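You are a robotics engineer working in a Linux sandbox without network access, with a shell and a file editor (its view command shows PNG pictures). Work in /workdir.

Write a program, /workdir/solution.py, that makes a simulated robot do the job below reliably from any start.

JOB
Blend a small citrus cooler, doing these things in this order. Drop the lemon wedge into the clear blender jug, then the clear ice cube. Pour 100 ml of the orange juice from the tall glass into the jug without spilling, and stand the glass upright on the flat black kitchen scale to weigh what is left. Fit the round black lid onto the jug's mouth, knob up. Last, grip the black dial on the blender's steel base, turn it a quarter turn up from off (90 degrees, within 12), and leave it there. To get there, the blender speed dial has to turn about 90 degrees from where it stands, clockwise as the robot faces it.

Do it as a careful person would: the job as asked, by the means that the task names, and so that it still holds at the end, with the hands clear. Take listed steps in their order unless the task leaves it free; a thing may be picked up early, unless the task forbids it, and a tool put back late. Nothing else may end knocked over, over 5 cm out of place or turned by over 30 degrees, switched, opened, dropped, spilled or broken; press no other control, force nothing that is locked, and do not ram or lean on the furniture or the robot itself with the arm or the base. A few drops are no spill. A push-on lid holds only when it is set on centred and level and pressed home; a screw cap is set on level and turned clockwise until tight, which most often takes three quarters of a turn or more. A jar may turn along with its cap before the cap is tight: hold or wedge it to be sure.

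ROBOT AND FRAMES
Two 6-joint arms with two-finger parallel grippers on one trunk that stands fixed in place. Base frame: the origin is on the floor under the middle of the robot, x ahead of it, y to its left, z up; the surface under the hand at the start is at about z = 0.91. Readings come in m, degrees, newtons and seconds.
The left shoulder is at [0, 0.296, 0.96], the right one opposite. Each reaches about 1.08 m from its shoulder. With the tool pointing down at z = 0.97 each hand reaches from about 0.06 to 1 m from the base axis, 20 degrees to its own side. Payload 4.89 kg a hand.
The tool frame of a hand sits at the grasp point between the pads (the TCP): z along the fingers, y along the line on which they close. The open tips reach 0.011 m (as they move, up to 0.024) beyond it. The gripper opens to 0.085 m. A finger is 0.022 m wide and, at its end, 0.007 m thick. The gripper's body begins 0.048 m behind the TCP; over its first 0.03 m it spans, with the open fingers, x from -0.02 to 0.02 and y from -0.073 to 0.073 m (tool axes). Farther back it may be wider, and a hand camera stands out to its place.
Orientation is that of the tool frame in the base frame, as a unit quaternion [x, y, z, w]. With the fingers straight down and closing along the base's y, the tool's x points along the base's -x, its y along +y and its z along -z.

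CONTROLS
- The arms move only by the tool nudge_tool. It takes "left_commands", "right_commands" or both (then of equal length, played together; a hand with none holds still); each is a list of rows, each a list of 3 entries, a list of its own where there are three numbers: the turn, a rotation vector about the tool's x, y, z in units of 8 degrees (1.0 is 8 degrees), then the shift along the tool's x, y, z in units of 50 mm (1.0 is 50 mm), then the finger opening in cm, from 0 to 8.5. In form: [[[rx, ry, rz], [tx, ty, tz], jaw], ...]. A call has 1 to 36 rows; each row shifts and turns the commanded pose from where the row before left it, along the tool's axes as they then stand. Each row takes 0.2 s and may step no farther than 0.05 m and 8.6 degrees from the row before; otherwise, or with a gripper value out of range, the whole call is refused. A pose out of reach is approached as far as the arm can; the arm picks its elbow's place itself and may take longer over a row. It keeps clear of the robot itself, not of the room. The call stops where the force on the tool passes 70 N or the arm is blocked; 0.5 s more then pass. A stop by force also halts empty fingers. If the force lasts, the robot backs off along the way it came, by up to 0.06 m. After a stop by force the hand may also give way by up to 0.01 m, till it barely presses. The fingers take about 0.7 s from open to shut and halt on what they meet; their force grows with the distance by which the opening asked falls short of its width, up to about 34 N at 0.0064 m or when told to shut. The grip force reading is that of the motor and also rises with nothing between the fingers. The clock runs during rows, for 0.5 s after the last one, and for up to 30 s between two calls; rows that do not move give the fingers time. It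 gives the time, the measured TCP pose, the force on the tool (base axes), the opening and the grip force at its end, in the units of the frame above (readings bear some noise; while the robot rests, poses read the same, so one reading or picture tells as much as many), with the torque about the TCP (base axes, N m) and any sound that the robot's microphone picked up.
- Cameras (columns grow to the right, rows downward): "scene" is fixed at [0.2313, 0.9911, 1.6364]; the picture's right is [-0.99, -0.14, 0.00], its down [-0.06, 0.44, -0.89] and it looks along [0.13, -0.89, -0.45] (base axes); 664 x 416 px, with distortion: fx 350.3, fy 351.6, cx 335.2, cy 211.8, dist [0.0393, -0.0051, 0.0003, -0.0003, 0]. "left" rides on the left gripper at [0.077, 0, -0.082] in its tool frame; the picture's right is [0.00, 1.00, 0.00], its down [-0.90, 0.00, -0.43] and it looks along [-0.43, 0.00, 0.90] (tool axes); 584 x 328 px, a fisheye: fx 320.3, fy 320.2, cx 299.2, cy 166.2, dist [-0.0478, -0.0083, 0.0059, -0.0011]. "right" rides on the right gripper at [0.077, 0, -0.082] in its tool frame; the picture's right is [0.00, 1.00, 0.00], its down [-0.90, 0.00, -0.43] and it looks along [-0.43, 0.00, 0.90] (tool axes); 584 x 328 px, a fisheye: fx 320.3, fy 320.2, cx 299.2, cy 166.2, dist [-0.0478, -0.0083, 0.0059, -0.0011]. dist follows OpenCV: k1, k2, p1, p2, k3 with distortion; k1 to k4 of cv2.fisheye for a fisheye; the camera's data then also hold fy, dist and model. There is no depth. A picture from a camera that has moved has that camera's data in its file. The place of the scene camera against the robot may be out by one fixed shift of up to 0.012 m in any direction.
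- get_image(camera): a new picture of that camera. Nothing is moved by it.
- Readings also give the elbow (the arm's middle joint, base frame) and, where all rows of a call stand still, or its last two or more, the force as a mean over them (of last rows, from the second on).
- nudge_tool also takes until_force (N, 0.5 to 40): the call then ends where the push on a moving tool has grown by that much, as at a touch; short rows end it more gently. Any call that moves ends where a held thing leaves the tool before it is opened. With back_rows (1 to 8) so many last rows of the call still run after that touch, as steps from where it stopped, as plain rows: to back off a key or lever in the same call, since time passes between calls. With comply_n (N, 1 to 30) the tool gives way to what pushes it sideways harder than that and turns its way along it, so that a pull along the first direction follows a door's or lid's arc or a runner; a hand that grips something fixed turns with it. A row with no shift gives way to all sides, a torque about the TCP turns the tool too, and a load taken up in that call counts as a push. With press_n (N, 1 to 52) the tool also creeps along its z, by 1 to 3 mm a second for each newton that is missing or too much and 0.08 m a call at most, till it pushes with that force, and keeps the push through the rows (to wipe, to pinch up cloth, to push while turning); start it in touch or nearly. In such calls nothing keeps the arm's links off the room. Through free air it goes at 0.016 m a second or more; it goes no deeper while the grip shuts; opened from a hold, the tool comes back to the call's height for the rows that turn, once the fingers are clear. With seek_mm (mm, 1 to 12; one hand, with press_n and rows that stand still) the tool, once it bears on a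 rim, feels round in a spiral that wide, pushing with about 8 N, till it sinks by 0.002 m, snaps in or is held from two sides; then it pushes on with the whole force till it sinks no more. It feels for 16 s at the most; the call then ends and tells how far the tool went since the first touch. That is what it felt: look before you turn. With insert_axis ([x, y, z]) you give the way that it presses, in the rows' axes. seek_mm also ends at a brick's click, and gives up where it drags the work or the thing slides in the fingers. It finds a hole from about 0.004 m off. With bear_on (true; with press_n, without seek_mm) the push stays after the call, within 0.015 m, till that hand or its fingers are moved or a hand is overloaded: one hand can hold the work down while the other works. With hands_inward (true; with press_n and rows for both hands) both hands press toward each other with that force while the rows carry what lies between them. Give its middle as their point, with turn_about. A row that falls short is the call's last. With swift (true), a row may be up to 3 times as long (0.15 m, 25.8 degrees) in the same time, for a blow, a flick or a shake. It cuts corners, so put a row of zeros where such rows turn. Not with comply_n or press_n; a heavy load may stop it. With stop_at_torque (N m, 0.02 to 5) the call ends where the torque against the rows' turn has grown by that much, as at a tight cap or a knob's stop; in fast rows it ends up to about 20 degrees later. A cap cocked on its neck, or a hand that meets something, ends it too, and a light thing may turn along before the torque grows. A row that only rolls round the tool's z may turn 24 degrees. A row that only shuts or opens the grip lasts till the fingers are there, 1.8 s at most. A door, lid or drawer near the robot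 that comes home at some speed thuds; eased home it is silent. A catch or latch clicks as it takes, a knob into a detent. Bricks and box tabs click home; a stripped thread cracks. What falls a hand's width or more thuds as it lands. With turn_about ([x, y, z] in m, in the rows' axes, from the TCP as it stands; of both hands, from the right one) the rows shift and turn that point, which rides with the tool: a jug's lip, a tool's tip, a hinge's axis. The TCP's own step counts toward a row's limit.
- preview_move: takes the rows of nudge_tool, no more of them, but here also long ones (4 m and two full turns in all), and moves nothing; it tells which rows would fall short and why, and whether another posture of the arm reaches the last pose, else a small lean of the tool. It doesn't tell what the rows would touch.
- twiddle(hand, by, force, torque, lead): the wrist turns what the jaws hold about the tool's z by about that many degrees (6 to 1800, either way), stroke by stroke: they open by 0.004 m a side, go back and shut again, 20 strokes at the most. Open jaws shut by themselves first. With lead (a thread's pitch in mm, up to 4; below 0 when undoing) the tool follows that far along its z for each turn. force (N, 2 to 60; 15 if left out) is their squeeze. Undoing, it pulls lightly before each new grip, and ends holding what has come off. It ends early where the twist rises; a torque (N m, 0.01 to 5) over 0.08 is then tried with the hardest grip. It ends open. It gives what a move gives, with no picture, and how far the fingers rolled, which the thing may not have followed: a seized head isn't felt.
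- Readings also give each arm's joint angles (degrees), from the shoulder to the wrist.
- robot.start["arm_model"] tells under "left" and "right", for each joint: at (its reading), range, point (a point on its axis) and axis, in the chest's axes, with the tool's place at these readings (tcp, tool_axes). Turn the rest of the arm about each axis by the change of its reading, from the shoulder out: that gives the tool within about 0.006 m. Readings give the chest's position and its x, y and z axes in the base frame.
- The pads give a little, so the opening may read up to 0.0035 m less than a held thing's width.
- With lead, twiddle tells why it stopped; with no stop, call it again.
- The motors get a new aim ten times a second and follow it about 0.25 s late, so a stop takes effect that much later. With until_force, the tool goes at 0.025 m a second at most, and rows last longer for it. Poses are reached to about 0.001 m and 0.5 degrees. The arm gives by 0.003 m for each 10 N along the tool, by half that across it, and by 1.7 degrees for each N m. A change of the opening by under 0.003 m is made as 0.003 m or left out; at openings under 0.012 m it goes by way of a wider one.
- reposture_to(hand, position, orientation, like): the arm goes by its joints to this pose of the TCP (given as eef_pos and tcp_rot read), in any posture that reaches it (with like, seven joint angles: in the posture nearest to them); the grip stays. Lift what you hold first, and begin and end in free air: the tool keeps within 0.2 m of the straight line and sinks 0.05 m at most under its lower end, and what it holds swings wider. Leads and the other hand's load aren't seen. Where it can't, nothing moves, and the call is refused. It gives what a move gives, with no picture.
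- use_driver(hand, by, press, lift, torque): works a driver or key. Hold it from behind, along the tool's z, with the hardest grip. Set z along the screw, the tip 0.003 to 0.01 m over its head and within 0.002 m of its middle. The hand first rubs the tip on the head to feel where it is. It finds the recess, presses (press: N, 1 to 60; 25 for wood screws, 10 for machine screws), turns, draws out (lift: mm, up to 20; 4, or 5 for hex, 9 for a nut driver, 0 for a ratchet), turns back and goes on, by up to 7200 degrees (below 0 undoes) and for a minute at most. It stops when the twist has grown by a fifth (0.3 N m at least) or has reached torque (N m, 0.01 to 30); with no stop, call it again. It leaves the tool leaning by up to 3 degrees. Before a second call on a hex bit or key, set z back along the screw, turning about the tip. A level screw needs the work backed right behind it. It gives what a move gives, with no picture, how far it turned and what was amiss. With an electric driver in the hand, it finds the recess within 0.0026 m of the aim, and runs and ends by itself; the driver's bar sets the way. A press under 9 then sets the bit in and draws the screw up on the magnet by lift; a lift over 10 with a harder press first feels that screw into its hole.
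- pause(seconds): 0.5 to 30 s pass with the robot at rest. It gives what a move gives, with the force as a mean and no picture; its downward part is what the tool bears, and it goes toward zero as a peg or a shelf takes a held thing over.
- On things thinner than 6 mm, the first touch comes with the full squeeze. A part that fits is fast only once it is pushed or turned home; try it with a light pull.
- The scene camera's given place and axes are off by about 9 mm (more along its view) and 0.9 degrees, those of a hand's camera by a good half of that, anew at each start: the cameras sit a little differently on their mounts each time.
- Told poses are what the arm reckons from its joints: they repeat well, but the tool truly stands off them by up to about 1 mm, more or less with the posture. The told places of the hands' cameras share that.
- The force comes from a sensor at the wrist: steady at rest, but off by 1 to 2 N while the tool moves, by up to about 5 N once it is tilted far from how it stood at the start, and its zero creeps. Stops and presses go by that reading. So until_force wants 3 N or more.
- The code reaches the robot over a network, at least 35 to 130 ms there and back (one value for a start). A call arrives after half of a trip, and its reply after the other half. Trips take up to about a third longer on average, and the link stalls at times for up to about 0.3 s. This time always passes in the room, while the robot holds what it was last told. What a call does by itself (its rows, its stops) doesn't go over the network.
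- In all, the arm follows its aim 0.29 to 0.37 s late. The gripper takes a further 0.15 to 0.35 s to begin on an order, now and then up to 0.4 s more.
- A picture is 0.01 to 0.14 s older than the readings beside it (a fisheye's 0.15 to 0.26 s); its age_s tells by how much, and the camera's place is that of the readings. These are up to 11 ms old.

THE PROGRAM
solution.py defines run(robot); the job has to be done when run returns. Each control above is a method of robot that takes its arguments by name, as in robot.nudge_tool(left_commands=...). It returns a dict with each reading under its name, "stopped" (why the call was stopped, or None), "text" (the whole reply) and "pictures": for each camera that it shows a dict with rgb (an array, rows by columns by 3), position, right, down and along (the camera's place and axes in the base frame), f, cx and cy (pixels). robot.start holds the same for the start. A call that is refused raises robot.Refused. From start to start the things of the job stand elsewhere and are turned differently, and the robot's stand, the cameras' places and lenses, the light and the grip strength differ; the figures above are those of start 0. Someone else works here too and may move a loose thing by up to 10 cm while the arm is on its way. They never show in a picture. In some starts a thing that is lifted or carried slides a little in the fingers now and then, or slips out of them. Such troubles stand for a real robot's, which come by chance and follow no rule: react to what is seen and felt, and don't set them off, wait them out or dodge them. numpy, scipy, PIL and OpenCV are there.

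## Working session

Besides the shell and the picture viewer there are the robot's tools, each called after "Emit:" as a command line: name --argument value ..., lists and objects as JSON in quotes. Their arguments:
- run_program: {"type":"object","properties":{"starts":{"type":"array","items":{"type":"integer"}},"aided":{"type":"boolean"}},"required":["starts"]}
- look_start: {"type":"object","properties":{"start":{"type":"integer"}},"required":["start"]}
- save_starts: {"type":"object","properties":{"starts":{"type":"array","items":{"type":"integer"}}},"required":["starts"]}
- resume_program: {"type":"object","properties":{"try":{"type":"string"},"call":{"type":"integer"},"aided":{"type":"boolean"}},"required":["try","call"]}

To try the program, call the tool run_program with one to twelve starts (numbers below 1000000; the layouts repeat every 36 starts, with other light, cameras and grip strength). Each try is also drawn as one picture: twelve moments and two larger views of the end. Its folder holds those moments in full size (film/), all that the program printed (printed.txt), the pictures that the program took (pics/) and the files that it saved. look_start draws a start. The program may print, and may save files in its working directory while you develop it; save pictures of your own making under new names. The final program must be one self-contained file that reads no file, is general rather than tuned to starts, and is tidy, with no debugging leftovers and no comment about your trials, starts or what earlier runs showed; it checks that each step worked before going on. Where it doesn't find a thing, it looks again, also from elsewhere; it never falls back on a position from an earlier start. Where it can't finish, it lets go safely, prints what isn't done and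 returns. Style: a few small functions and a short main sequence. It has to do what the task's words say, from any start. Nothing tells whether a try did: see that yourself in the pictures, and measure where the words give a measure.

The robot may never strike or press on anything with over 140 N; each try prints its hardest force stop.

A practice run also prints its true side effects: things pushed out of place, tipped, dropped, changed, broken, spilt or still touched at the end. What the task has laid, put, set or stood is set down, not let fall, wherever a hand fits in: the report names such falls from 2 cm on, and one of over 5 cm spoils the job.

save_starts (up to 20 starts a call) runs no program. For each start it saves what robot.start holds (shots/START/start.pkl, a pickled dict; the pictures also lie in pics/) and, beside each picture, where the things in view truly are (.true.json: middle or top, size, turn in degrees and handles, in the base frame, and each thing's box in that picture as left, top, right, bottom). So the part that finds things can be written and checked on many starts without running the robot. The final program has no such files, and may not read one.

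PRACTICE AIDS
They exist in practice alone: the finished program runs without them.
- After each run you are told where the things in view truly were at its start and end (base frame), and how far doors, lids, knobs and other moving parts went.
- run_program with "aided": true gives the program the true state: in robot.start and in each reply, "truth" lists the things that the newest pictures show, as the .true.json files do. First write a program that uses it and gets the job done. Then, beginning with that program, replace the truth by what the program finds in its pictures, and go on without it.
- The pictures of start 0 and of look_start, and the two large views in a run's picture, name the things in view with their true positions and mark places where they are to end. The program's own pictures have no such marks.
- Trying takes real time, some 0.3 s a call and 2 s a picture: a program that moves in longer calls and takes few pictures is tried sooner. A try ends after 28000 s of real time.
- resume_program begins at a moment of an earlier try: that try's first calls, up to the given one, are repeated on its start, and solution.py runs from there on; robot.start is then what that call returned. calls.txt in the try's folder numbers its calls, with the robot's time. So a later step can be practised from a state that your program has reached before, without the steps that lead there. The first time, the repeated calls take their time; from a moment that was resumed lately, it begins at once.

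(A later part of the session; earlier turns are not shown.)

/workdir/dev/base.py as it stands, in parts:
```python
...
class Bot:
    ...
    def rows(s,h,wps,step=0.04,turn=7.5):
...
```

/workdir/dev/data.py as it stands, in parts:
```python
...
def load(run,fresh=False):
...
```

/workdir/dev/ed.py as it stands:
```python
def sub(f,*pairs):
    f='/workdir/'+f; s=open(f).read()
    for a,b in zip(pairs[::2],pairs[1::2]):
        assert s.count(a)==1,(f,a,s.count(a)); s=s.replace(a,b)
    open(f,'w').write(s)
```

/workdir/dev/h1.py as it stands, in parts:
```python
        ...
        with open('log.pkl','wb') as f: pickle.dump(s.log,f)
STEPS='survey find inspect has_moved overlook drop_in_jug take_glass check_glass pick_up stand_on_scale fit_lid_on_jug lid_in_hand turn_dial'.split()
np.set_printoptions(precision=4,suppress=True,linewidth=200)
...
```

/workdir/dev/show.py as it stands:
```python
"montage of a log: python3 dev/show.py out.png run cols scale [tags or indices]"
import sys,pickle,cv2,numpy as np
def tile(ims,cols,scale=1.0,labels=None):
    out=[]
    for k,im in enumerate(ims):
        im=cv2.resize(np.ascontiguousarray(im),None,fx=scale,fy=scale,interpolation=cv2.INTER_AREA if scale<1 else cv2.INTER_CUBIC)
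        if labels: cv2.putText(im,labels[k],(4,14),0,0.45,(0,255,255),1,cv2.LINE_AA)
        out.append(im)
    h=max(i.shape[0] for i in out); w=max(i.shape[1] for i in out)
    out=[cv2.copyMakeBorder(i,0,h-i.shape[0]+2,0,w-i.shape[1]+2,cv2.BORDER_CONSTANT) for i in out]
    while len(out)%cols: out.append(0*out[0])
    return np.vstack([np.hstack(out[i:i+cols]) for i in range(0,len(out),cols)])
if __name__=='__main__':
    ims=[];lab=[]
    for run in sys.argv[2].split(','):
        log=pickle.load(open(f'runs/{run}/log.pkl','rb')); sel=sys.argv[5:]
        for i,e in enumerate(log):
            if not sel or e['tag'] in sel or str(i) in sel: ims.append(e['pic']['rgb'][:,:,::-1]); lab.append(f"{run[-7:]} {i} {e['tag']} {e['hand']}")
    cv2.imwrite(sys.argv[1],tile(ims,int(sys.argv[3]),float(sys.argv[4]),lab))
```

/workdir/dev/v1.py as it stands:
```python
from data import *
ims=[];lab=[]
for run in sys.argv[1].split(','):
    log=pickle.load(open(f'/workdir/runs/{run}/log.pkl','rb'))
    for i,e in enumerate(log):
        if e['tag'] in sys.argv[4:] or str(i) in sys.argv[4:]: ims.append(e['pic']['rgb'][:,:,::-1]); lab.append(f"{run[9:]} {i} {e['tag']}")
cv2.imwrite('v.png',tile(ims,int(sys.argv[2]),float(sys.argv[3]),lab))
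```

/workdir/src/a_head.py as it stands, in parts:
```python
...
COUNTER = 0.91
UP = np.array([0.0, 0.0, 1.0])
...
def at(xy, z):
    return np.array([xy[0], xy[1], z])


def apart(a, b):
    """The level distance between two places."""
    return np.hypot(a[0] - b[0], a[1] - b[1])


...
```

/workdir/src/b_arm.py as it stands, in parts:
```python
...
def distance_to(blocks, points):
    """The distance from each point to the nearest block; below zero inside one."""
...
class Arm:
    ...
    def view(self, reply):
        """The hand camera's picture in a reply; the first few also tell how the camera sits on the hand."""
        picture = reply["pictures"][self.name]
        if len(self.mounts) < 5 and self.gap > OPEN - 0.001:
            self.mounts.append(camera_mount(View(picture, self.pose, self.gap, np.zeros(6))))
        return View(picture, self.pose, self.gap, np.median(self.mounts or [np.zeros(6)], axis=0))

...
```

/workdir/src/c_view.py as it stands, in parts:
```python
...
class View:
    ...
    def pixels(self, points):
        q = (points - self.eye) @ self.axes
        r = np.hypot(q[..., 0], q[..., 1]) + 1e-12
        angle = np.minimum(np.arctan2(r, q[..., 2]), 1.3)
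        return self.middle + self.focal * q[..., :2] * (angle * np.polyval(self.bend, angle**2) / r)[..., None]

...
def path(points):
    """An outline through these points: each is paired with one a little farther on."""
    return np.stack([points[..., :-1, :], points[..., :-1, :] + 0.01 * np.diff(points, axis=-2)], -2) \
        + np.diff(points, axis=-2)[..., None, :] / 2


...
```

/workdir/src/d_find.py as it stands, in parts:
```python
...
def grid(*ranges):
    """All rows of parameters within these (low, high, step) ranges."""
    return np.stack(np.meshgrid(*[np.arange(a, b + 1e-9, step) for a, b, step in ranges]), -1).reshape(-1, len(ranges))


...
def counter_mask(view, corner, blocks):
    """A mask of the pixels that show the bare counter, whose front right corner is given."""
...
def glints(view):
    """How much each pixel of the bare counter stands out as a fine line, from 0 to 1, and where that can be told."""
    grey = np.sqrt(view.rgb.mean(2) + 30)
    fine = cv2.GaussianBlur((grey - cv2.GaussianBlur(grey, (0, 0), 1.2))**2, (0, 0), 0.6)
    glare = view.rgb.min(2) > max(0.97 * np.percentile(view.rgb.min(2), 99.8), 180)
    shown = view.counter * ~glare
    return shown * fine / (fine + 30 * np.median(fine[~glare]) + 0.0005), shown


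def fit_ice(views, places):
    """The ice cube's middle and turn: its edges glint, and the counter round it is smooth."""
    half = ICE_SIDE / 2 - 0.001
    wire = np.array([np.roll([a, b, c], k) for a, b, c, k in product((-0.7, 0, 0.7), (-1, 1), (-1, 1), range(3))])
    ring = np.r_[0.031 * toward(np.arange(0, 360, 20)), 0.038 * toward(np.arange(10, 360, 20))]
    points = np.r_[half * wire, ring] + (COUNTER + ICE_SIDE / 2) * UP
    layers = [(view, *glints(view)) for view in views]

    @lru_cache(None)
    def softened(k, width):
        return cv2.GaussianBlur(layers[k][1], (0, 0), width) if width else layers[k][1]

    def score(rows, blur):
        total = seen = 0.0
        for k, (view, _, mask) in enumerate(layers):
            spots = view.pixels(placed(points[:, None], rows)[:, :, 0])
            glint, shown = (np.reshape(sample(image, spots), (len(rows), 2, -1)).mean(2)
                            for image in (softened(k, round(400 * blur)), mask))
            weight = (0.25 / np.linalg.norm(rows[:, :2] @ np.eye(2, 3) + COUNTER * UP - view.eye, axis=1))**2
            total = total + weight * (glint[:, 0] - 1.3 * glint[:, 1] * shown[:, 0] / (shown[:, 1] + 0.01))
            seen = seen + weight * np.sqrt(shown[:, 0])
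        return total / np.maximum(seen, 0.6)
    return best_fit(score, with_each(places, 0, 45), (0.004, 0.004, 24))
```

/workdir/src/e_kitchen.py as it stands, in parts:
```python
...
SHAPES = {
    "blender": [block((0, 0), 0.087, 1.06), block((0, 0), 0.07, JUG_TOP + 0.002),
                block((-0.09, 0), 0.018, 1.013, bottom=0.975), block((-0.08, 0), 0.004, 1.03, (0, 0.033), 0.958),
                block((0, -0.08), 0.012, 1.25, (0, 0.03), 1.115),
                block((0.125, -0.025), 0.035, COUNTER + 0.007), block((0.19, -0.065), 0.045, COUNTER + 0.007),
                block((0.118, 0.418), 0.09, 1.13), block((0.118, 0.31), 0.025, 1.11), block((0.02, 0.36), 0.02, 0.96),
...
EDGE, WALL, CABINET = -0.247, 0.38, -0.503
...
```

```bash
cd /workdir/dev; grep -v "^.* > " ../runs/031_start452/dev.txt | head -60 | cut -c1-150; python3 v1.py 031_start452 4 0.62 $(seq 0 15)
```

```text
0 0 pic 0 right 
0 0 pic 1 left 
0 0    fit_blender 2 [0.6022 0.1188] 0.57 
0 0    fit_scale 2 [ 0.5792 -0.2012  0.375 ] 0.66 
0 0    fit_lid 2 [0.4812 0.2469] 0.81 err [ 1.2 -3.1]
0 0    fit_juice 2 [ 0.5422 -0.05    0.082 ] 0.61 err [2.2 0. ]
8 10 pic 2 left survey
10 11 pic 3 right survey
10 11    fit_blender 4 [0.6022 0.1201] 0.55 
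10 11    fit_scale 4 [ 0.5789 -0.2009  0.    ] 0.67 
10 11    fit_lid 4 [0.4812 0.2503] 0.81 err [1.2 0.3]
10 11    fit_juice 4 [ 0.5407 -0.0507  0.0798] 0.61 err [ 0.7 -0.7]
10 11    fit_lemon 4 [  0.4604  -0.0024 215.1213] 0.85 err [ 4.4 -0.4]
10 11    fit_ice 4 [  0.4369   0.3621 -24.    ] 0.06 err [-2.1 -1.9]
15 23 pic 4 left survey/find
15 23    fit_ice 5 [ 0.4377  0.3643 73.5   ] 0.19 err [-1.3  0.3]
20 28 pic 5 left survey/find
20 28    fit_ice 6 [ 0.4377  0.3643 73.5   ] 0.16 err [-1.3  0.3]
25 33 pic 6 left survey/find
25 33    fit_ice 7 [ 0.4359  0.3656 -7.5   ] 0.16 err [-3.1  1.6]
33 42 pic 7 right survey/find
33 42    fit_ice 8 [  0.4379   0.3653 -16.5   ] 0.17 err [-1.1  1.3]
38 47 pic 8 right survey/find
38 47    fit_ice 9 [  0.4379   0.3653 -16.5   ] 0.17 err [-1.1  1.3]
43 53 pic 9 right survey/find
43 53    fit_ice 10 [  0.4379   0.3653 -16.5   ] 0.17 err [-1.1  1.3]
51 62 pic 10 left survey/find
51 62    fit_ice 11 [  0.4384   0.3653 -18.    ] 0.18 err [-0.6  1.3]
56 68 pic 11 left survey/find
56 68    fit_ice 12 [  0.4384   0.3648 -18.    ] 0.17 err [-0.6  0.8]
61 75 pic 12 left survey/find
61 75    fit_ice 13 [  0.4384   0.3648 -18.    ] 0.16 err [-0.6  0.8]
71 85 pic 13 right survey/find
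71 85    fit_ice 14 [  0.4384   0.3648 -18.    ] 0.15 err [-0.6  0.8]
76 91 pic 14 right survey/find
76 91    fit_ice 15 [  0.4384   0.3648 -18.    ] 0.15 err [-0.6  0.8]
81 101 pic 15 right survey/find
81 101    fit_ice 16 [  0.4384   0.3648 -18.    ] 0.15 err [-0.6  0.8]
81 101 PRINT Trouble: the ice is not to be seen.
86 109 pic 16 left overlook
88 110 pic 17 right overlook
88 110    fit_scale 2 [ 0.5787 -0.1997  0.375 ] 0.7 
88 110    fit_lid 2 [0.4803 0.2512] 0.92 err [0.3 1.2]
88 110    fit_juice 2 [ 0.5377 -0.0507  0.0795] 0.63 err [-2.3 -0.7]
88 110    fit_blender 2 [0.6003 0.1208] 0.58 
88 110    fit_scale 2 [ 0.5788 -0.1997  0.375 ] 0.7 
88 110    fit_lid 2 [0.4803 0.2512] 0.92 err [0.3 1.2]
88 110    fit_juice 2 [ 0.5378 -0.0507  0.0795] 0.63 err [-2.2 -0.7]
93 116 pic 18 left survey
95 117 pic 19 right survey
95 117    fit_blender 4 [0.6009 0.1203] 0.58 
95 117    fit_scale 4 [ 0.5789 -0.2007  0.    ] 0.7 
95 117    fit_lid 4 [0.4804 0.2508] 0.93 err [0.4 0.8]
95 117    fit_juice 4 [ 0.5379 -0.0512  0.0795] 0.64 err [-2.1 -1.2]
95 117    fit_lemon 4 [  0.4585  -0.0037 215.6291] 0.84 err [ 2.5 -1.7]
95 117    fit_ice 4 [  0.4364   0.3625 -21.    ] 0.1 err [-2.6 -1.5]
100 128 pic 20 left survey/find
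100 128    fit_ice 5 [ 0.4369  0.3615 60.    ] 0.19 err [-2.1 -2.5]
105 133 pic 21 left survey/find
105 133    fit_ice 6 [  0.4369   0.3618 -28.5   ] 0.15 err [-2.1 -2.2]
```

View /workdir/dev/v.png

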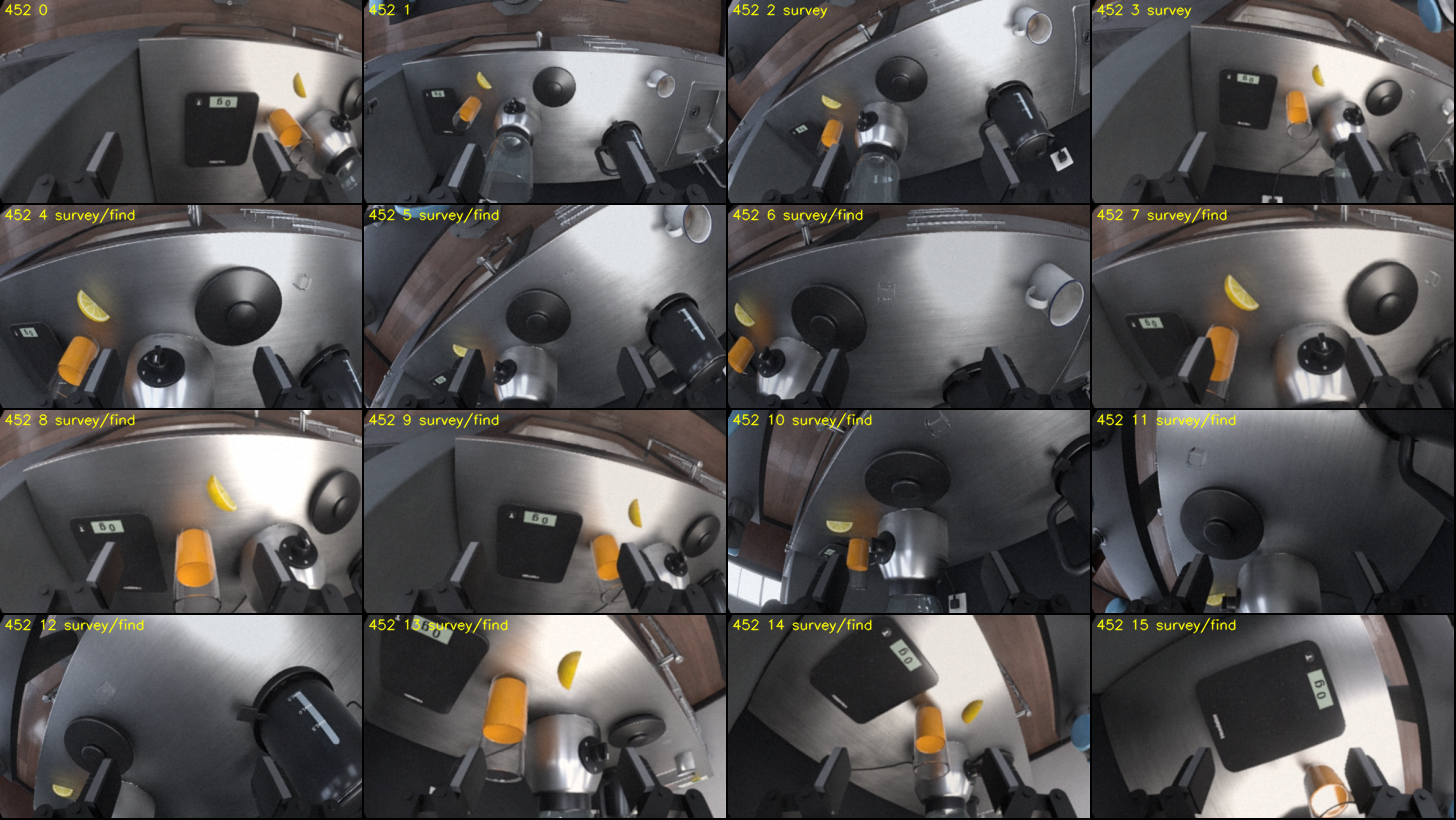

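```bash
cd /workdir/dev; cat > w1.py <<'E'
exec(open('data.py').read())
import pickle
runs=sorted(f.split('/')[-2] for f in glob.glob('/workdir/runs/0*/log.pkl'))
runs=[r for r in runs if r[:3] in ('009','011','012','017','019','031')]
runs=runs[int(sys.argv[1])::2]
out=[]
def evaluate(V,B,T,reach,present):
    blocks=[np.add(p,[*pl[:2],0,0,0,0,0]) for n,pl in dict(blender=B,scale=B+[-0.022,-0.32],lid=T['blender lid']['centre'],glass=T['tall glass']['centre'],**({'lemon':T['lemon wedge']['centre']} if T['lemon wedge']['centre'][2]<1 and not LEMON_GONE else {})).items() for p in SHAPES[n]]
    places=B+grid((EDGE,0.2,0.006),(CABINET+0.03,0.5,0.006)); places=places[distance_to(blocks,places@np.eye(2,3)+COUNTER*UP)>0.005]
    ice=np.array(T['ice cube']['centre'][:2])
    if reach: places=places[apart(places.T,ice)<reach]
    for v in V: v.counter=counter_mask(v,B+[EDGE,CABINET],blocks)
    if not present:
        r,s=fit_ice(V,places); r2,s2=fit_ice(V,places[apart(places.T,r)>0.04]); return s,s2
    near=apart(places.T,ice)<0.04
    r,s=fit_ice(V,places[near]); r2,s2=fit_ice(V,places[~near]); return s,s2,apart(r,ice)
for run in runs:
    try: L=load(run)
    except Exception as e: print(run,e); continue
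    B=L[0].B[:2]; T0=L[3].T; LEMON_GONE=False
    S=[v for v in L[:8] if v.tag in('','survey','survey/find')]
    if 'ice cube' not in S[-1].T: continue
    txt=f'{run} survey{len(S)} '+'%.2f/%.2f e%.3f'%evaluate(S,B,S[-1].T,None,True)
    LEMON_GONE=True
    ins=[v for v in L if v.tag.endswith('pick_up/inspect') and v.T['ice cube']['centre'][2]<1 and (v.T['lemon wedge']['centre'][2]>1)]
    for v in ins[:2]: txt+='  insp '+'%.2f/%.2f e%.3f'%evaluate([v],B,v.T,0.13,True)
    ov=[v for v in L if v.tag=='drop_in_jug/overlook']
    if len(ov)>=4: txt+='  gone '+'%.2f/%.2f'%evaluate(ov[-2:],B,ov[-1].T,None,False)
    print(txt,flush=True)
E
(python3 w1.py 0 > a.txt 2>&1 & python3 w1.py 1 > b.txt 2>&1; wait); sort a.txt b.txt
```

```text
                         ~^^^^
                         ~^^^^
    if 'ice cube' not in S[-1].T: continue
    if 'ice cube' not in S[-1].T: continue
  File "/workdir/dev/w1.py", line 22, in <module>
  File "/workdir/dev/w1.py", line 22, in <module>
IndexError: list index out of range
IndexError: list index out of range
Traceback (most recent call last):
Traceback (most recent call last):
```

```bash
cd /workdir/dev; sed -i "s/if r\[:3\] in ('009','011','012','017','019','031')/if r[:3] in ('011','012','013','017','019','031')/; s/    if 'ice cube' not in S\[-1\].T: continue/    if not S or 'ice cube' not in S[-1].T: continue/" w1.py; (python3 w1.py 0 > a.txt 2>&1 & python3 w1.py 1 > b.txt 2>&1; wait); sort a.txt b.txt
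```

```text
                     ~^^^
    B=L[0].B[:2]; T0=L[3].T; LEMON_GONE=False
  File "/workdir/dev/w1.py", line 20, in <module>
011_start24 survey5 0.31/0.16 e0.001  gone 0.05/0.05
011_start5 survey5 0.40/0.13 e0.001  gone 0.04/0.04
012_start1 survey4 0.21/0.10 e0.002
012_start19 survey4 0.06/0.04 e0.002
012_start31 survey4 0.20/0.03 e0.002
013_start19 survey4 0.10/0.03 e0.004  gone 0.02/0.02
013_start31 survey4 0.20/0.03 e0.002  gone 0.02/0.02
017_start396 survey5 0.45/0.05 e0.003  gone 0.02/0.02
017_start398 survey5 0.36/0.06 e0.003  gone 0.03/0.03
017_start403 survey4 0.34/0.07 e0.002  gone 0.02/0.02
017_start407 survey6 0.29/0.09 e0.001  gone 0.03/0.03
019_start399 survey5 0.30/0.07 e0.002  insp 0.46/0.05 e0.002  gone 0.02/0.02
019_start403 survey4 0.32/0.07 e0.003  insp 0.58/0.02 e0.000  gone 0.04/0.03
019_start407 survey6 0.31/0.08 e0.002  insp 0.67/0.07 e0.001  gone 0.04/0.04
019_start409 survey5 0.31/0.17 e0.001  insp 0.67/0.11 e0.000  gone 0.07/0.07
031_start446 survey4 0.24/0.03 e0.003  insp 0.44/0.10 e0.001  gone 0.02/0.02
031_start448 survey5 0.42/0.16 e0.005  insp 0.42/0.15 e0.002  gone 0.05/0.05
031_start450 survey5 0.40/0.12 e0.002  insp 0.51/0.07 e0.003  gone 0.04/0.04
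031_start453 survey5 0.41/0.06 e0.006  insp 0.64/0.04 e0.001  gone 0.04/0.04
IndexError: list index out of range
Traceback (most recent call last):
```

```bash
cd /workdir/dev; sed -i "s/B=L\[0\].B\[:2\]; T0=L\[3\].T; /B=L[0].B[:2]; /" w1.py; python3 w1.py 0 2>&1 | sort;  grep -h "fit_ice" ../runs/019*/dev.txt ../runs/031*/dev.txt | grep -v " 1 \[" | awk '{print $4,$(NF-3),$(NF-2),$(NF-1),$NF}' | head -0
```

```text
011_start24 survey5 0.31/0.16 e0.001  gone 0.05/0.05
011_start5 survey5 0.40/0.13 e0.001  gone 0.04/0.04
012_start1 survey4 0.21/0.10 e0.002
012_start19 survey4 0.06/0.04 e0.002
012_start31 survey4 0.20/0.03 e0.002
013_start19 survey4 0.10/0.03 e0.004  gone 0.02/0.02
013_start31 survey4 0.20/0.03 e0.002  gone 0.02/0.02
017_start396 survey5 0.45/0.05 e0.003  gone 0.02/0.02
017_start398 survey5 0.36/0.06 e0.003  gone 0.03/0.03
017_start403 survey4 0.34/0.07 e0.002  gone 0.02/0.02
017_start407 survey6 0.29/0.09 e0.001  gone 0.03/0.03
019_start399 survey5 0.30/0.07 e0.002  insp 0.46/0.05 e0.002  gone 0.02/0.02
019_start403 survey4 0.32/0.07 e0.003  insp 0.58/0.02 e0.000  gone 0.04/0.03
019_start407 survey6 0.31/0.08 e0.002  insp 0.67/0.07 e0.001  gone 0.04/0.04
019_start409 survey5 0.31/0.17 e0.001  insp 0.67/0.11 e0.000  gone 0.07/0.07
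031_start446 survey4 0.24/0.03 e0.003  insp 0.44/0.10 e0.001  gone 0.02/0.02
031_start448 survey5 0.42/0.16 e0.005  insp 0.42/0.15 e0.002  gone 0.05/0.05
031_start450 survey5 0.40/0.12 e0.002  insp 0.51/0.07 e0.003  gone 0.04/0.04
031_start453 survey5 0.41/0.06 e0.006  insp 0.64/0.04 e0.001  gone 0.04/0.04
```

```bash
cd /workdir/dev; python3 w1.py 1 2>&1 | sort
```

```text
011_start373 survey2 0.03/0.19 e0.004
011_start9 survey4 0.25/0.06 e0.001  gone 0.02/0.02
012_start16 survey4 0.23/0.11 e0.003
012_start27 survey4 0.29/0.08 e0.002
012_start373 survey4 0.23/0.18 e0.002
013_start27 survey4 0.27/0.08 e0.003  gone 0.04/0.04
013_start373 survey4 0.25/0.18 e0.001  gone 0.08/0.08
017_start397 survey4 0.25/0.03 e0.001  gone 0.01/0.01
017_start400 survey4 0.28/0.08 e0.002  gone 0.03/0.03
017_start404 survey7 0.24/0.05 e0.001  gone 0.02/0.02
017_start409 survey8 0.29/0.14 e0.001
019_start402 survey4 0.27/0.09 e0.002  insp 0.64/0.10 e0.002  gone 0.06/0.05
019_start406 survey5 0.38/0.11 e0.003  insp 0.58/0.05 e0.002  gone 0.03/0.02
019_start408 survey4 0.25/0.05 e0.003  insp 0.60/0.07 e0.002  gone 0.03/0.02
019_start429 survey4 0.29/0.13 e0.002  insp 0.58/0.32 e0.001  gone 0.06/0.05
031_start447 survey4 0.25/0.08 e0.002  insp 0.66/0.06 e0.002  gone 0.03/0.03
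031_start449 survey4 0.20/0.10 e0.001  insp 0.37/0.04 e0.007  gone 0.04/0.04
031_start452 survey8 0.17/0.07 e0.001
031_start454 survey4 0.35/0.07 e0.001  insp 0.55/0.07 e0.001  gone 0.04/0.03
```

```bash
cd /workdir/dev; cat > w2.py <<'E'
exec(open('data.py').read())
ims=[]
for run,pick in (('019_start429',None),('031_start448',None),('019_start409',None),('013_start373',3),('031_start452',6),('031_start452',11)):
    L=load(run); B=L[0].B[:2]
    v=L[pick] if pick else [v for v in L if v.tag.endswith('pick_up/inspect') and v.T['lemon wedge']['centre'][2]>1][0]; T=v.T
    blocks=[np.add(p,[*pl[:2],0,0,0,0,0]) for n,pl in dict(blender=B,scale=B+[-0.022,-0.32],lid=T['blender lid']['centre'],glass=T['tall glass']['centre'],**({'lemon':T['lemon wedge']['centre']} if pick else {})).items() for p in SHAPES[n]]
    places=B+grid((EDGE,0.2,0.006),(CABINET+0.03,0.5,0.006)); places=places[distance_to(blocks,places@np.eye(2,3)+COUNTER*UP)>0.005]
    ice=np.array(T['ice cube']['centre'][:2]); v.counter=counter_mask(v,B+[EDGE,CABINET],blocks)
    near=apart(places.T,ice)<0.04
    r,s=fit_ice([v],places[near]); r2,s2=fit_ice([v],places[~near&(apart(places.T,ice)<(0.13 if not pick else 9))]); print(run,s,s2,r2[:2]-B)
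    im=v.raw[:,:,::-1].copy(); g=np.dstack([glints(v)[0]*255]*3); g[...,0]+=60*(1-glints(v)[1]); g=np.clip(g,0,255).astype(np.uint8)
    for x in (im,g):
        for q,c in ((r,(0,255,0)),(r2,(0,0,255))): cv2.circle(x,tuple(v.pixels(at(q,0.922)).astype(int).tolist()),30,c,1)
    ims+=[im,g]
cv2.imwrite('v.png',tile(ims,4,0.68,['']*len(ims)))
E
python3 w2.py
```

```text
019_start429 0.5762349963188171 0.3187605142593384 [-0.149  -0.1507]
031_start448 0.41807374358177185 0.14503274584303064 [-0.1652  0.118 ]
019_start409 0.6699790358543396 0.11489421129226685 [0.0368 0.3055]
013_start373 0.09620941764498549 0.051615722307317334 [-0.248  -0.3985]
031_start452 0.1815474033355713 0.053400839475187666 [-0.2283 -0.0032]
031_start452 0.19690306484699252 0.03619511901562054 [-0.2335  0.1755]
```

View /workdir/dev/v.png

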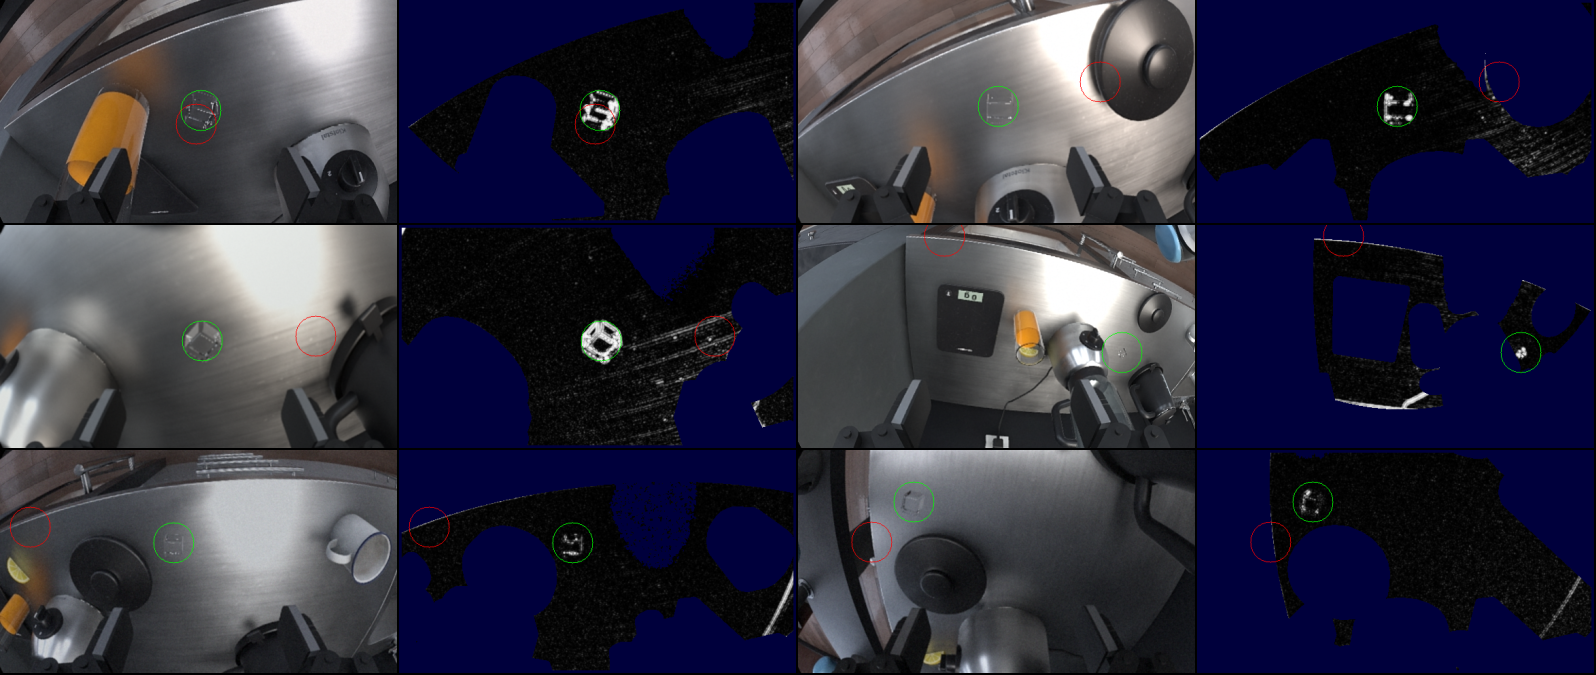

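```bash
cd /workdir/dev; cat > w3.py <<'E'
exec(open('data.py').read())
import pickle
runs=sorted(f.split('/')[-2] for f in glob.glob('/workdir/runs/0*/log.pkl'))
runs=[r for r in runs if r[:3] in ('011','012','017','019','031')]
runs=runs[int(sys.argv[1])::2]
P=[(30,0.0005),(15,0.002),(10,0.004),(6,0.006)]
def mk(a,b):
    def glints(view):
        grey = np.sqrt(view.rgb.mean(2) + 30)
        fine = cv2.GaussianBlur((grey - cv2.GaussianBlur(grey, (0, 0), 1.2))**2, (0, 0), 0.6)
        glare = view.rgb.min(2) > max(0.97 * np.percentile(view.rgb.min(2), 99.8), 180)
        shown = view.counter * ~glare; view.med=np.median(fine[~glare])
        return shown * fine / (fine + a * view.med + b), shown
    return glints
def evaluate(V,B,T,reach,lemon):
    blocks=[np.add(p,[*pl[:2],0,0,0,0,0]) for n,pl in dict(blender=B,scale=B+[-0.022,-0.32],lid=T['blender lid']['centre'],glass=T['tall glass']['centre'],**({'lemon':T['lemon wedge']['centre']} if lemon else {})).items() for p in SHAPES[n]]
    places=B+grid((EDGE,0.2,0.006),(CABINET+0.03,0.5,0.006)); places=places[distance_to(blocks,places@np.eye(2,3)+COUNTER*UP)>0.005]
    ice=np.array(T['ice cube']['centre'][:2])
    if reach: places=places[apart(places.T,ice)<reach]
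    for v in V: v.counter=counter_mask(v,B+[EDGE,CABINET],blocks)
    d=apart(places.T,ice); out=''
    for p in P:
        globals()['glints']=mk(*p)
        r,s=fit_ice(V,places[d<0.03]); r2,s2=fit_ice(V,places[d>0.075]); out+=' %.2f/%.2f(%d)'%(s,s2 if apart(r2,ice)>0.04 else -1,1000*apart(r,ice))
    return out
for run in runs:
    try: L=load(run)
    except Exception as e: continue
    B=L[0].B[:2]
    S=[v for v in L[:7] if v.tag in('','survey','survey/find')]
    if len(S)<4 or 'ice cube' not in S[-1].T: continue
    txt=f'{run:13s} n{len(S)}'+evaluate(S,B,S[-1].T,None,True)+' med %.1f %.1f'%(S[2].med*1e4,S[3].med*1e4)
    ins=[v for v in L if v.tag.endswith('pick_up/inspect') and v.T['ice cube']['centre'][2]<1 and (v.T['lemon wedge']['centre'][2]>1)]
    for v in ins[:1]: txt+=' |'+evaluate([v],B,v.T,0.13,False)
    print(txt,flush=True)
E
(python3 w3.py 0 > a.txt 2>&1 & python3 w3.py 1 > b.txt 2>&1; wait); sort a.txt b.txt
```

```text
011_start24   n5 0.31/0.16(0) 0.37/0.19(0) 0.39/0.20(0) 0.41/0.21(0) med 15.7 4.3
011_start5    n5 0.40/0.13(0) 0.46/0.16(0) 0.46/0.17(0) 0.47/0.17(0) med 5.8 6.9
011_start9    n4 0.25/0.06(0) 0.30/0.08(0) 0.32/0.08(0) 0.33/0.09(0) med 6.4 11.7
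012_start1    n4 0.21/0.10(2) 0.26/0.12(2) 0.28/0.13(2) 0.29/0.13(2) med 10.6 6.4
012_start16   n4 0.23/0.11(3) 0.27/0.13(2) 0.28/0.13(2) 0.29/0.13(2) med 6.5 4.1
012_start19   n4 0.06/0.04(2) 0.08/0.05(2) 0.08/0.05(2) 0.09/0.06(2) med 10.7 9.4
012_start27   n4 0.29/0.08(1) 0.33/0.10(1) 0.33/0.10(1) 0.33/0.10(1) med 4.0 6.7
012_start31   n4 0.20/0.03(1) 0.25/0.04(2) 0.26/0.04(2) 0.27/0.05(1) med 7.0 10.8
012_start373  n4 0.23/0.18(1) 0.26/0.23(2) 0.26/0.23(2) 0.26/0.23(2) med 3.9 5.9
017_start396  n5 0.45/0.05(3) 0.54/0.06(2) 0.56/0.07(3) 0.58/0.08(3) med 10.8 17.1
017_start397  n4 0.25/0.03(1) 0.31/0.04(1) 0.33/0.04(1) 0.34/0.04(1) med 12.0 10.8
017_start398  n5 0.36/0.06(2) 0.43/0.07(2) 0.46/0.08(2) 0.48/0.08(2) med 14.8 6.7
017_start400  n4 0.28/0.08(1) 0.34/0.10(1) 0.36/0.10(1) 0.37/0.10(1) med 7.0 11.7
017_start403  n4 0.34/0.07(1) 0.41/0.08(1) 0.43/0.08(1) 0.45/0.09(2) med 9.6 10.1
017_start404  n7 0.24/0.05(1) 0.31/0.07(1) 0.34/0.08(1) 0.36/0.09(0) med 15.7 24.6
017_start407  n6 0.29/0.09(0) 0.36/0.12(0) 0.38/0.12(0) 0.38/0.12(0) med 6.2 7.8
017_start409  n7 0.33/0.21(3) 0.36/0.23(2) 0.36/0.23(2) 0.35/0.22(2) med 3.5 20.8
019_start399  n5 0.30/0.07(1) 0.37/0.09(1) 0.40/0.09(1) 0.42/0.10(1) med 18.3 9.3 | 0.46/0.05(1) 0.52/0.08(1) 0.54/0.09(1) 0.56/0.10(1)
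019_start402  n4 0.27/0.09(2) 0.32/0.10(2) 0.33/0.10(2) 0.33/0.10(2) med 4.1 12.6 | 0.64/0.10(2) 0.67/0.11(2) 0.66/0.10(2) 0.64/0.10(2)
019_start403  n4 0.32/0.07(2) 0.40/0.09(3) 0.42/0.09(3) 0.44/0.09(3) med 9.5 10.1 | 0.58/0.02(0) 0.63/0.03(0) 0.64/0.03(0) 0.64/0.03(0)
019_start406  n5 0.38/0.11(3) 0.44/0.12(3) 0.45/0.13(3) 0.45/0.13(3) med 6.3 8.8 | 0.58/0.05(1) 0.64/0.08(1) 0.66/0.09(1) 0.66/0.09(1)
019_start407  n6 0.31/0.08(1) 0.38/0.10(1) 0.39/0.11(1) 0.40/0.11(1) med 6.2 7.8 | 0.67/0.07(0) 0.71/0.09(2) 0.70/0.08(2) 0.70/0.08(2)
019_start408  n4 0.25/0.05(3) 0.30/0.08(3) 0.32/0.09(3) 0.33/0.10(3) med 10.3 16.6 | 0.60/0.07(2) 0.66/0.09(2) 0.67/0.10(2) 0.67/0.10(2)
019_start409  n5 0.31/0.17(1) 0.34/0.18(1) 0.34/0.18(1) 0.34/0.18(1) med 3.5 20.7 | 0.67/0.11(0) 0.66/0.13(0) 0.67/0.11(0) 0.65/0.10(0)
019_start429  n4 0.29/0.13(2) 0.35/0.15(2) 0.37/0.16(2) 0.38/0.17(2) med 11.8 9.3 | 0.58/0.02(0) 0.63/0.04(0) 0.65/0.04(0) 0.66/0.05(0)
031_start446  n4 0.24/0.03(3) 0.30/0.04(3) 0.32/0.04(3) 0.34/0.04(3) med 12.5 12.5 | 0.44/0.10(1) 0.50/0.09(1) 0.51/0.10(1) 0.51/0.10(1)
031_start447  n4 0.25/0.08(1) 0.30/0.10(1) 0.32/0.10(1) 0.33/0.10(1) med 13.8 5.5 | 0.66/0.06(1) 0.72/0.08(2) 0.73/0.09(2) 0.74/0.09(2)
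031_start448  n5 0.42/0.16(4) 0.47/0.17(4) 0.48/0.17(4) 0.49/0.18(4) med 6.4 10.4 | 0.42/0.15(2) 0.47/0.18(1) 0.48/0.19(1) 0.48/0.19(1)
031_start449  n4 0.20/0.10(1) 0.26/0.12(1) 0.28/0.12(1) 0.29/0.13(1) med 20.7 5.1 | 0.37/0.04(7) 0.46/0.05(2) 0.49/0.06(2) 0.52/0.08(2)
031_start450  n5 0.40/0.12(2) 0.46/0.14(2) 0.47/0.15(2) 0.47/0.15(2) med 7.0 14.8 | 0.51/0.07(2) 0.57/0.10(0) 0.58/0.11(0) 0.59/0.12(0)
031_start452  n7 0.16/0.10(3) 0.20/0.13(1) 0.23/0.14(1) 0.26/0.15(1) med 23.6 18.8
031_start453  n5 0.41/0.06(6) 0.47/0.07(6) 0.47/0.07(6) 0.47/0.07(6) med 5.0 6.4 | 0.64/0.04(1) 0.69/0.05(1) 0.69/0.05(1) 0.68/0.05(1)
031_start454  n4 0.35/0.07(0) 0.40/0.09(1) 0.40/0.09(1) 0.40/0.09(1) med 4.9 4.6 | 0.55/0.07(0) 0.61/0.09(0) 0.62/0.09(0) 0.62/0.09(0)
```

```bash
cd /workdir/dev; sed -e "s/^P=.*/P=[(6,0.006)]/; s/1000\*apart(r,ice))$/1000*apart(r,ice))+str((r2[:2]-B).round(3))/" w3.py > w4.py;  (python3 w4.py 0 > a.txt 2>&1 & python3 w4.py 1 > b.txt 2>&1; wait); sort a.txt b.txt | cut -c1-120
```

```text
011_start24   n5 0.41/0.21(0)[-0.248 -0.029] med 15.7 4.3
011_start5    n5 0.47/0.17(0)[-0.247 -0.307] med 5.8 6.9
011_start9    n4 0.33/0.09(0)[-0.247 -0.288] med 6.4 11.7
012_start1    n4 0.29/0.13(2)[-0.246 -0.326] med 10.6 6.4
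012_start16   n4 0.29/0.13(2)[-0.246 -0.381] med 6.5 4.1
012_start19   n4 0.09/0.06(2)[-0.247 -0.099] med 10.7 9.4
012_start27   n4 0.33/0.10(1)[-0.246 -0.288] med 4.0 6.7
012_start31   n4 0.27/0.05(1)[-0.248 -0.282] med 7.0 10.8
012_start373  n4 0.26/0.23(2)[-0.007 -0.122] med 3.9 5.9
017_start396  n5 0.58/0.08(3)[-0.247 -0.417] med 10.8 17.1
017_start397  n4 0.34/0.04(1)[-0.247 -0.068] med 12.0 10.8
017_start398  n5 0.48/0.08(2)[-0.247 -0.348] med 14.8 6.7
017_start400  n4 0.37/0.10(1)[-0.248 -0.422] med 7.0 11.7
017_start403  n4 0.45/0.09(2)[-0.246 -0.348] med 9.6 10.1
017_start404  n7 0.36/0.09(0)[-0.248 -0.388] med 15.7 24.6
017_start407  n6 0.38/0.12(0)[-0.248 -0.28 ] med 6.2 7.8
017_start409  n7 0.35/0.22(2)[-0.247 -0.139] med 3.5 20.8
019_start399  n5 0.42/0.10(1)[-0.247 -0.337] med 18.3 9.3 | 0.56/0.10(1)[-0.14   0.134]
019_start402  n4 0.33/0.10(2)[-0.247  0.122] med 4.1 12.6 | 0.64/0.10(2)[0.018 0.317]
019_start403  n4 0.44/0.09(3)[-0.246 -0.347] med 9.5 10.1 | 0.64/0.03(0)[-0.226 -0.04 ]
019_start406  n5 0.45/0.13(3)[-0.247 -0.344] med 6.3 8.8 | 0.66/0.09(1)[-0.175  0.037]
019_start407  n6 0.40/0.11(1)[-0.248 -0.324] med 6.2 7.8 | 0.70/0.08(2)[0.023 0.278]
019_start408  n4 0.33/0.10(3)[-0.248 -0.365] med 10.3 16.6 | 0.67/0.10(2)[-0.103  0.094]
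019_start409  n5 0.34/0.18(1)[-0.248 -0.141] med 3.5 20.7 | 0.65/0.10(0)[0.037 0.306]
019_start429  n4 0.38/0.17(2)[-0.248 -0.38 ] med 11.8 9.3 | 0.66/0.05(0)[-0.157 -0.018]
031_start446  n4 0.34/0.04(3)[-0.238 -0.452] med 12.5 12.5 | 0.51/0.10(1)[-0.157  0.197]
031_start447  n4 0.33/0.10(1)[-0.247 -0.342] med 13.8 5.5 | 0.74/0.09(2)[-0.116  0.031]
031_start448  n5 0.49/0.18(4)[-0.247 -0.204] med 6.4 10.4 | 0.48/0.19(1)[-0.166  0.118]
031_start449  n4 0.29/0.13(1)[-0.248 -0.369] med 20.7 5.1 | 0.52/0.08(2)[-0.135  0.106]
031_start450  n5 0.47/0.15(2)[-0.247 -0.285] med 7.0 14.8 | 0.59/0.12(0)[-0.177  0.138]
031_start452  n7 0.26/0.15(1)[-0.248 -0.157] med 23.6 18.8
031_start453  n5 0.47/0.07(6)[-0.247 -0.416] med 5.0 6.4 | 0.68/0.05(1)[-0.239 -0.026]
031_start454  n4 0.40/0.09(1)[-0.247 -0.319] med 4.9 4.6 | 0.62/0.09(0)[-0.135  0.319]
```

```bash
cd /workdir/dev; python3 - <<'E'
from ed import sub
sub('src/d_find.py',"fine / (fine + 30 * np.median(fine[~glare]) + 0.0005)","fine / (fine + 6 * np.median(fine[~glare]) + 0.006)",
"        return total / np.maximum(seen, 0.6)\n","        return total / np.maximum(seen, 0.6) * (rows[:, 0] > behind_edge)\n",
"    layers = [(view, *glints(view)) for view in views]\n","    layers = [(view, *glints(view)) for view in views]\n    behind_edge = places[:, 0].min() + half\n")
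E
(python3 w4.py 0 > a.txt 2>&1 & python3 w4.py 1 > b.txt 2>&1; wait); sort a.txt b.txt | cut -c1-120;
```

```text
011_start24   n5 0.41/0.10(0)[-0.235 -0.337] med 15.7 4.3
011_start5    n5 0.47/0.10(0)[-0.235 -0.31 ] med 5.8 6.9
011_start9    n4 0.33/0.07(0)[-0.225 -0.215] med 6.4 11.7
012_start1    n4 0.29/0.10(2)[-0.235 -0.368] med 10.6 6.4
012_start16   n4 0.29/0.10(2)[-0.235 -0.376] med 6.5 4.1
012_start19   n4 0.09/0.05(2)[-0.227  0.026] med 10.7 9.4
012_start27   n4 0.33/0.08(1)[-0.235 -0.446] med 4.0 6.7
012_start31   n4 0.27/0.03(1)[-0.228 -0.458] med 7.0 10.8
012_start373  n4 0.26/0.23(2)[-0.007 -0.122] med 3.9 5.9
017_start396  n5 0.58/0.05(3)[-0.233 -0.425] med 10.8 17.1
017_start397  n4 0.34/0.04(1)[-0.225 -0.075] med 12.0 10.8
017_start398  n5 0.48/0.06(2)[-0.228 -0.449] med 14.8 6.7
017_start400  n4 0.37/0.08(1)[-0.235 -0.417] med 7.0 11.7
017_start403  n4 0.45/0.05(2)[-0.235  0.091] med 9.6 10.1
017_start404  n7 0.36/0.05(0)[ 0.111 -0.136] med 15.7 24.6
017_start407  n6 0.38/0.08(0)[-0.227 -0.148] med 6.2 7.8
017_start409  n7 0.35/0.13(2)[-0.234 -0.382] med 3.5 20.8
019_start399  n5 0.42/0.07(1)[-0.227 -0.285] med 18.3 9.3 | 0.56/0.10(1)[-0.14   0.134]
019_start402  n4 0.33/0.07(2)[-0.235 -0.023] med 4.1 12.6 | 0.64/0.10(2)[0.018 0.317]
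019_start403  n4 0.44/0.05(3)[-0.235  0.094] med 9.5 10.1 | 0.64/0.03(0)[-0.226 -0.04 ]
019_start406  n5 0.45/0.09(3)[-0.227 -0.286] med 6.3 8.8 | 0.66/0.09(1)[-0.175  0.037]
019_start407  n6 0.40/0.08(1)[-0.227 -0.145] med 6.2 7.8 | 0.70/0.08(2)[0.023 0.278]
019_start408  n4 0.33/0.06(3)[-0.235 -0.372] med 10.3 16.6 | 0.67/0.10(2)[-0.103  0.094]
019_start409  n5 0.34/0.11(1)[-0.235 -0.142] med 3.5 20.7 | 0.65/0.10(0)[0.037 0.306]
019_start429  n4 0.38/0.11(2)[-0.225 -0.348] med 11.8 9.3 | 0.66/0.05(0)[-0.157 -0.018]
031_start446  n4 0.34/0.05(3)[-0.235 -0.452] med 12.5 12.5 | 0.51/0.10(1)[-0.157  0.197]
031_start447  n4 0.33/0.08(1)[-0.235 -0.346] med 13.8 5.5 | 0.74/0.09(2)[-0.116  0.031]
031_start448  n5 0.49/0.15(4)[-0.226 -0.286] med 6.4 10.4 | 0.48/0.19(1)[-0.166  0.118]
031_start449  n4 0.29/0.09(1)[-0.225 -0.377] med 20.7 5.1 | 0.52/0.08(2)[-0.135  0.106]
031_start450  n5 0.47/0.11(2)[-0.235 -0.373] med 7.0 14.8 | 0.59/0.12(0)[-0.177  0.138]
031_start452  n7 0.26/0.08(1)[-0.228 -0.181] med 23.6 18.8
031_start453  n5 0.47/0.04(6)[-0.108  0.16 ] med 5.0 6.4 | 0.68/0.05(1)[-0.169  0.029]
031_start454  n4 0.40/0.07(1)[-0.235 -0.074] med 4.9 4.6 | 0.62/0.09(0)[-0.135  0.319]
```

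```bash
cd /workdir/dev; for n in 446 454; do grep -B7 -A6 "lid has been" ../runs/031_start$n/dev.txt | grep "fit_lid \|PRINT\|pic" | cut -c1-110; done; python3 - <<'E'
exec(open('data.py').read())
for n in (446,447,448,449,450,453,454):
    log=pickle.load(open(f'/workdir/runs/031_start{n}/log.pkl','rb')); print(n,log[-1]['truth']['ice cube']['centre'])
E
for n in 446 447 448 449 450 453 454; do echo $n $(grep "fit_depth" ../runs/031_start$n/dev.txt | awk '{printf "%.4f ", $4}') $(grep "fit_pointer" ../runs/031_start$n/dev.txt | awk '{printf "%.1f(%s) ", $4,$5}') $(grep -A1 "pic.*stand_on_scale" ../runs/031_start$n/dev.txt | grep fit_scale | cut -d'[' -f2); done
sed -i "s/^STEPS='survey/STEPS='check_scale survey/" h1.py
cat > v2.py <<'E'
"scale displays of runs"
exec(open('data.py').read())
ims=[];lab=[]
for run in sorted(sum([glob.glob('/workdir/runs/%s*'%a) for a in sys.argv[1:]],[])):
    if not os.path.exists(run+'/log.pkl'): continue
    log=pickle.load(open(run+'/log.pkl','rb'))
    k=[i for i,e in enumerate(log) if 'stand_on_scale' in e['tag']]
    if k: e=log[k[-1]+1]; ims.append(e['pic']['rgb'][30:,150:500,::-1]); lab.append(run.split('/')[-1])
cv2.imwrite('v.png',tile(ims,4,0.8,lab))
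E
python3 v2.py 031
```

```text
153 179 pic 24 left fit_lid_on_jug
158 183 pic 25 left fit_lid_on_jug/inspect
158 183    fit_lid 1 [0.5146 0.368 ] 0.9 err [-0.4  0. ]
164 187 pic 26 left fit_lid_on_jug
164 187    fit_lid 1 [0.5059 0.3329] 0.18 err [-1.1 23.9]
164 187 PRINT Trouble: the lid has been moved.
170 192 pic 27 left overlook
172 194 pic 28 right overlook
172 194    fit_lid 2 [0.5073 0.3086] 0.93 err [ 0.3 -0.4]
172 194    fit_lid 2 [0.5073 0.3086] 0.93 err [ 0.3 -0.4]
174 195 pic 29 left fit_lid_on_jug/overlook
153 181 pic 24 left fit_lid_on_jug
158 184 pic 25 left fit_lid_on_jug/inspect
158 184    fit_lid 1 [0.5065 0.1934] 0.89 err [-0.5  0.4]
164 188 pic 26 left fit_lid_on_jug
164 188    fit_lid 1 [0.508  0.2114] 0.1 err [ 22.  -69.6]
164 188 PRINT Trouble: the lid has been moved.
170 194 pic 27 left overlook
172 195 pic 28 right overlook
172 195    fit_lid 2 [0.4863 0.2821] 0.93 err [0.3 1.1]
172 195    fit_lid 2 [0.4863 0.2821] 0.93 err [0.3 1.1]
174 197 pic 29 left fit_lid_on_jug/overlook
446 [0.681, 0.055, 1.098]
447 [0.622, 0.044, 1.098]
448 [0.609, 0.037, 1.099]
449 [0.517, 0.076, 1.098]
450 [0.621, 0.047, 1.099]
453 [0.681, 0.135, 1.099]
454 [0.613, -0.011, 1.099]
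446 0.0806 0.0814 0.0816 0.0452 0.0(0.8) 90.0(0.8) 0.6297 -0.2562 -2.4375] 0.48
447 0.0806 0.0768 0.0770 0.0396 0.0(0.84) 93.8(0.81) 0.5801 -0.2526 -0.5625] 0.5
448 0.0806 0.0810 0.0812 0.0438 0.0(0.87) 98.8(0.86) 91.2(0.84) 0.5794 -0.2521 -0.375 ] 0.55
449 0.0804 0.0806 0.0776 0.0398 0.0(0.9) 92.5(0.89) 0.5303 -0.2499 0.75 ] 0.53
450 0.0806 0.0804 0.0806 0.0450 0.0(0.87) 95.0(0.85) 0.5783 -0.3022 -0.1875] 0.52
453 0.0800 0.0804 0.0798 0.0422 0.0(0.86) 90.0(0.86) 0.6285 -0.1984 1.875 ] 0.53
454 0.0806 0.0808 0.0810 0.0408 1.2(0.86) 91.2(0.86) 0.5801 -0.3016 0. ] 0.53
```

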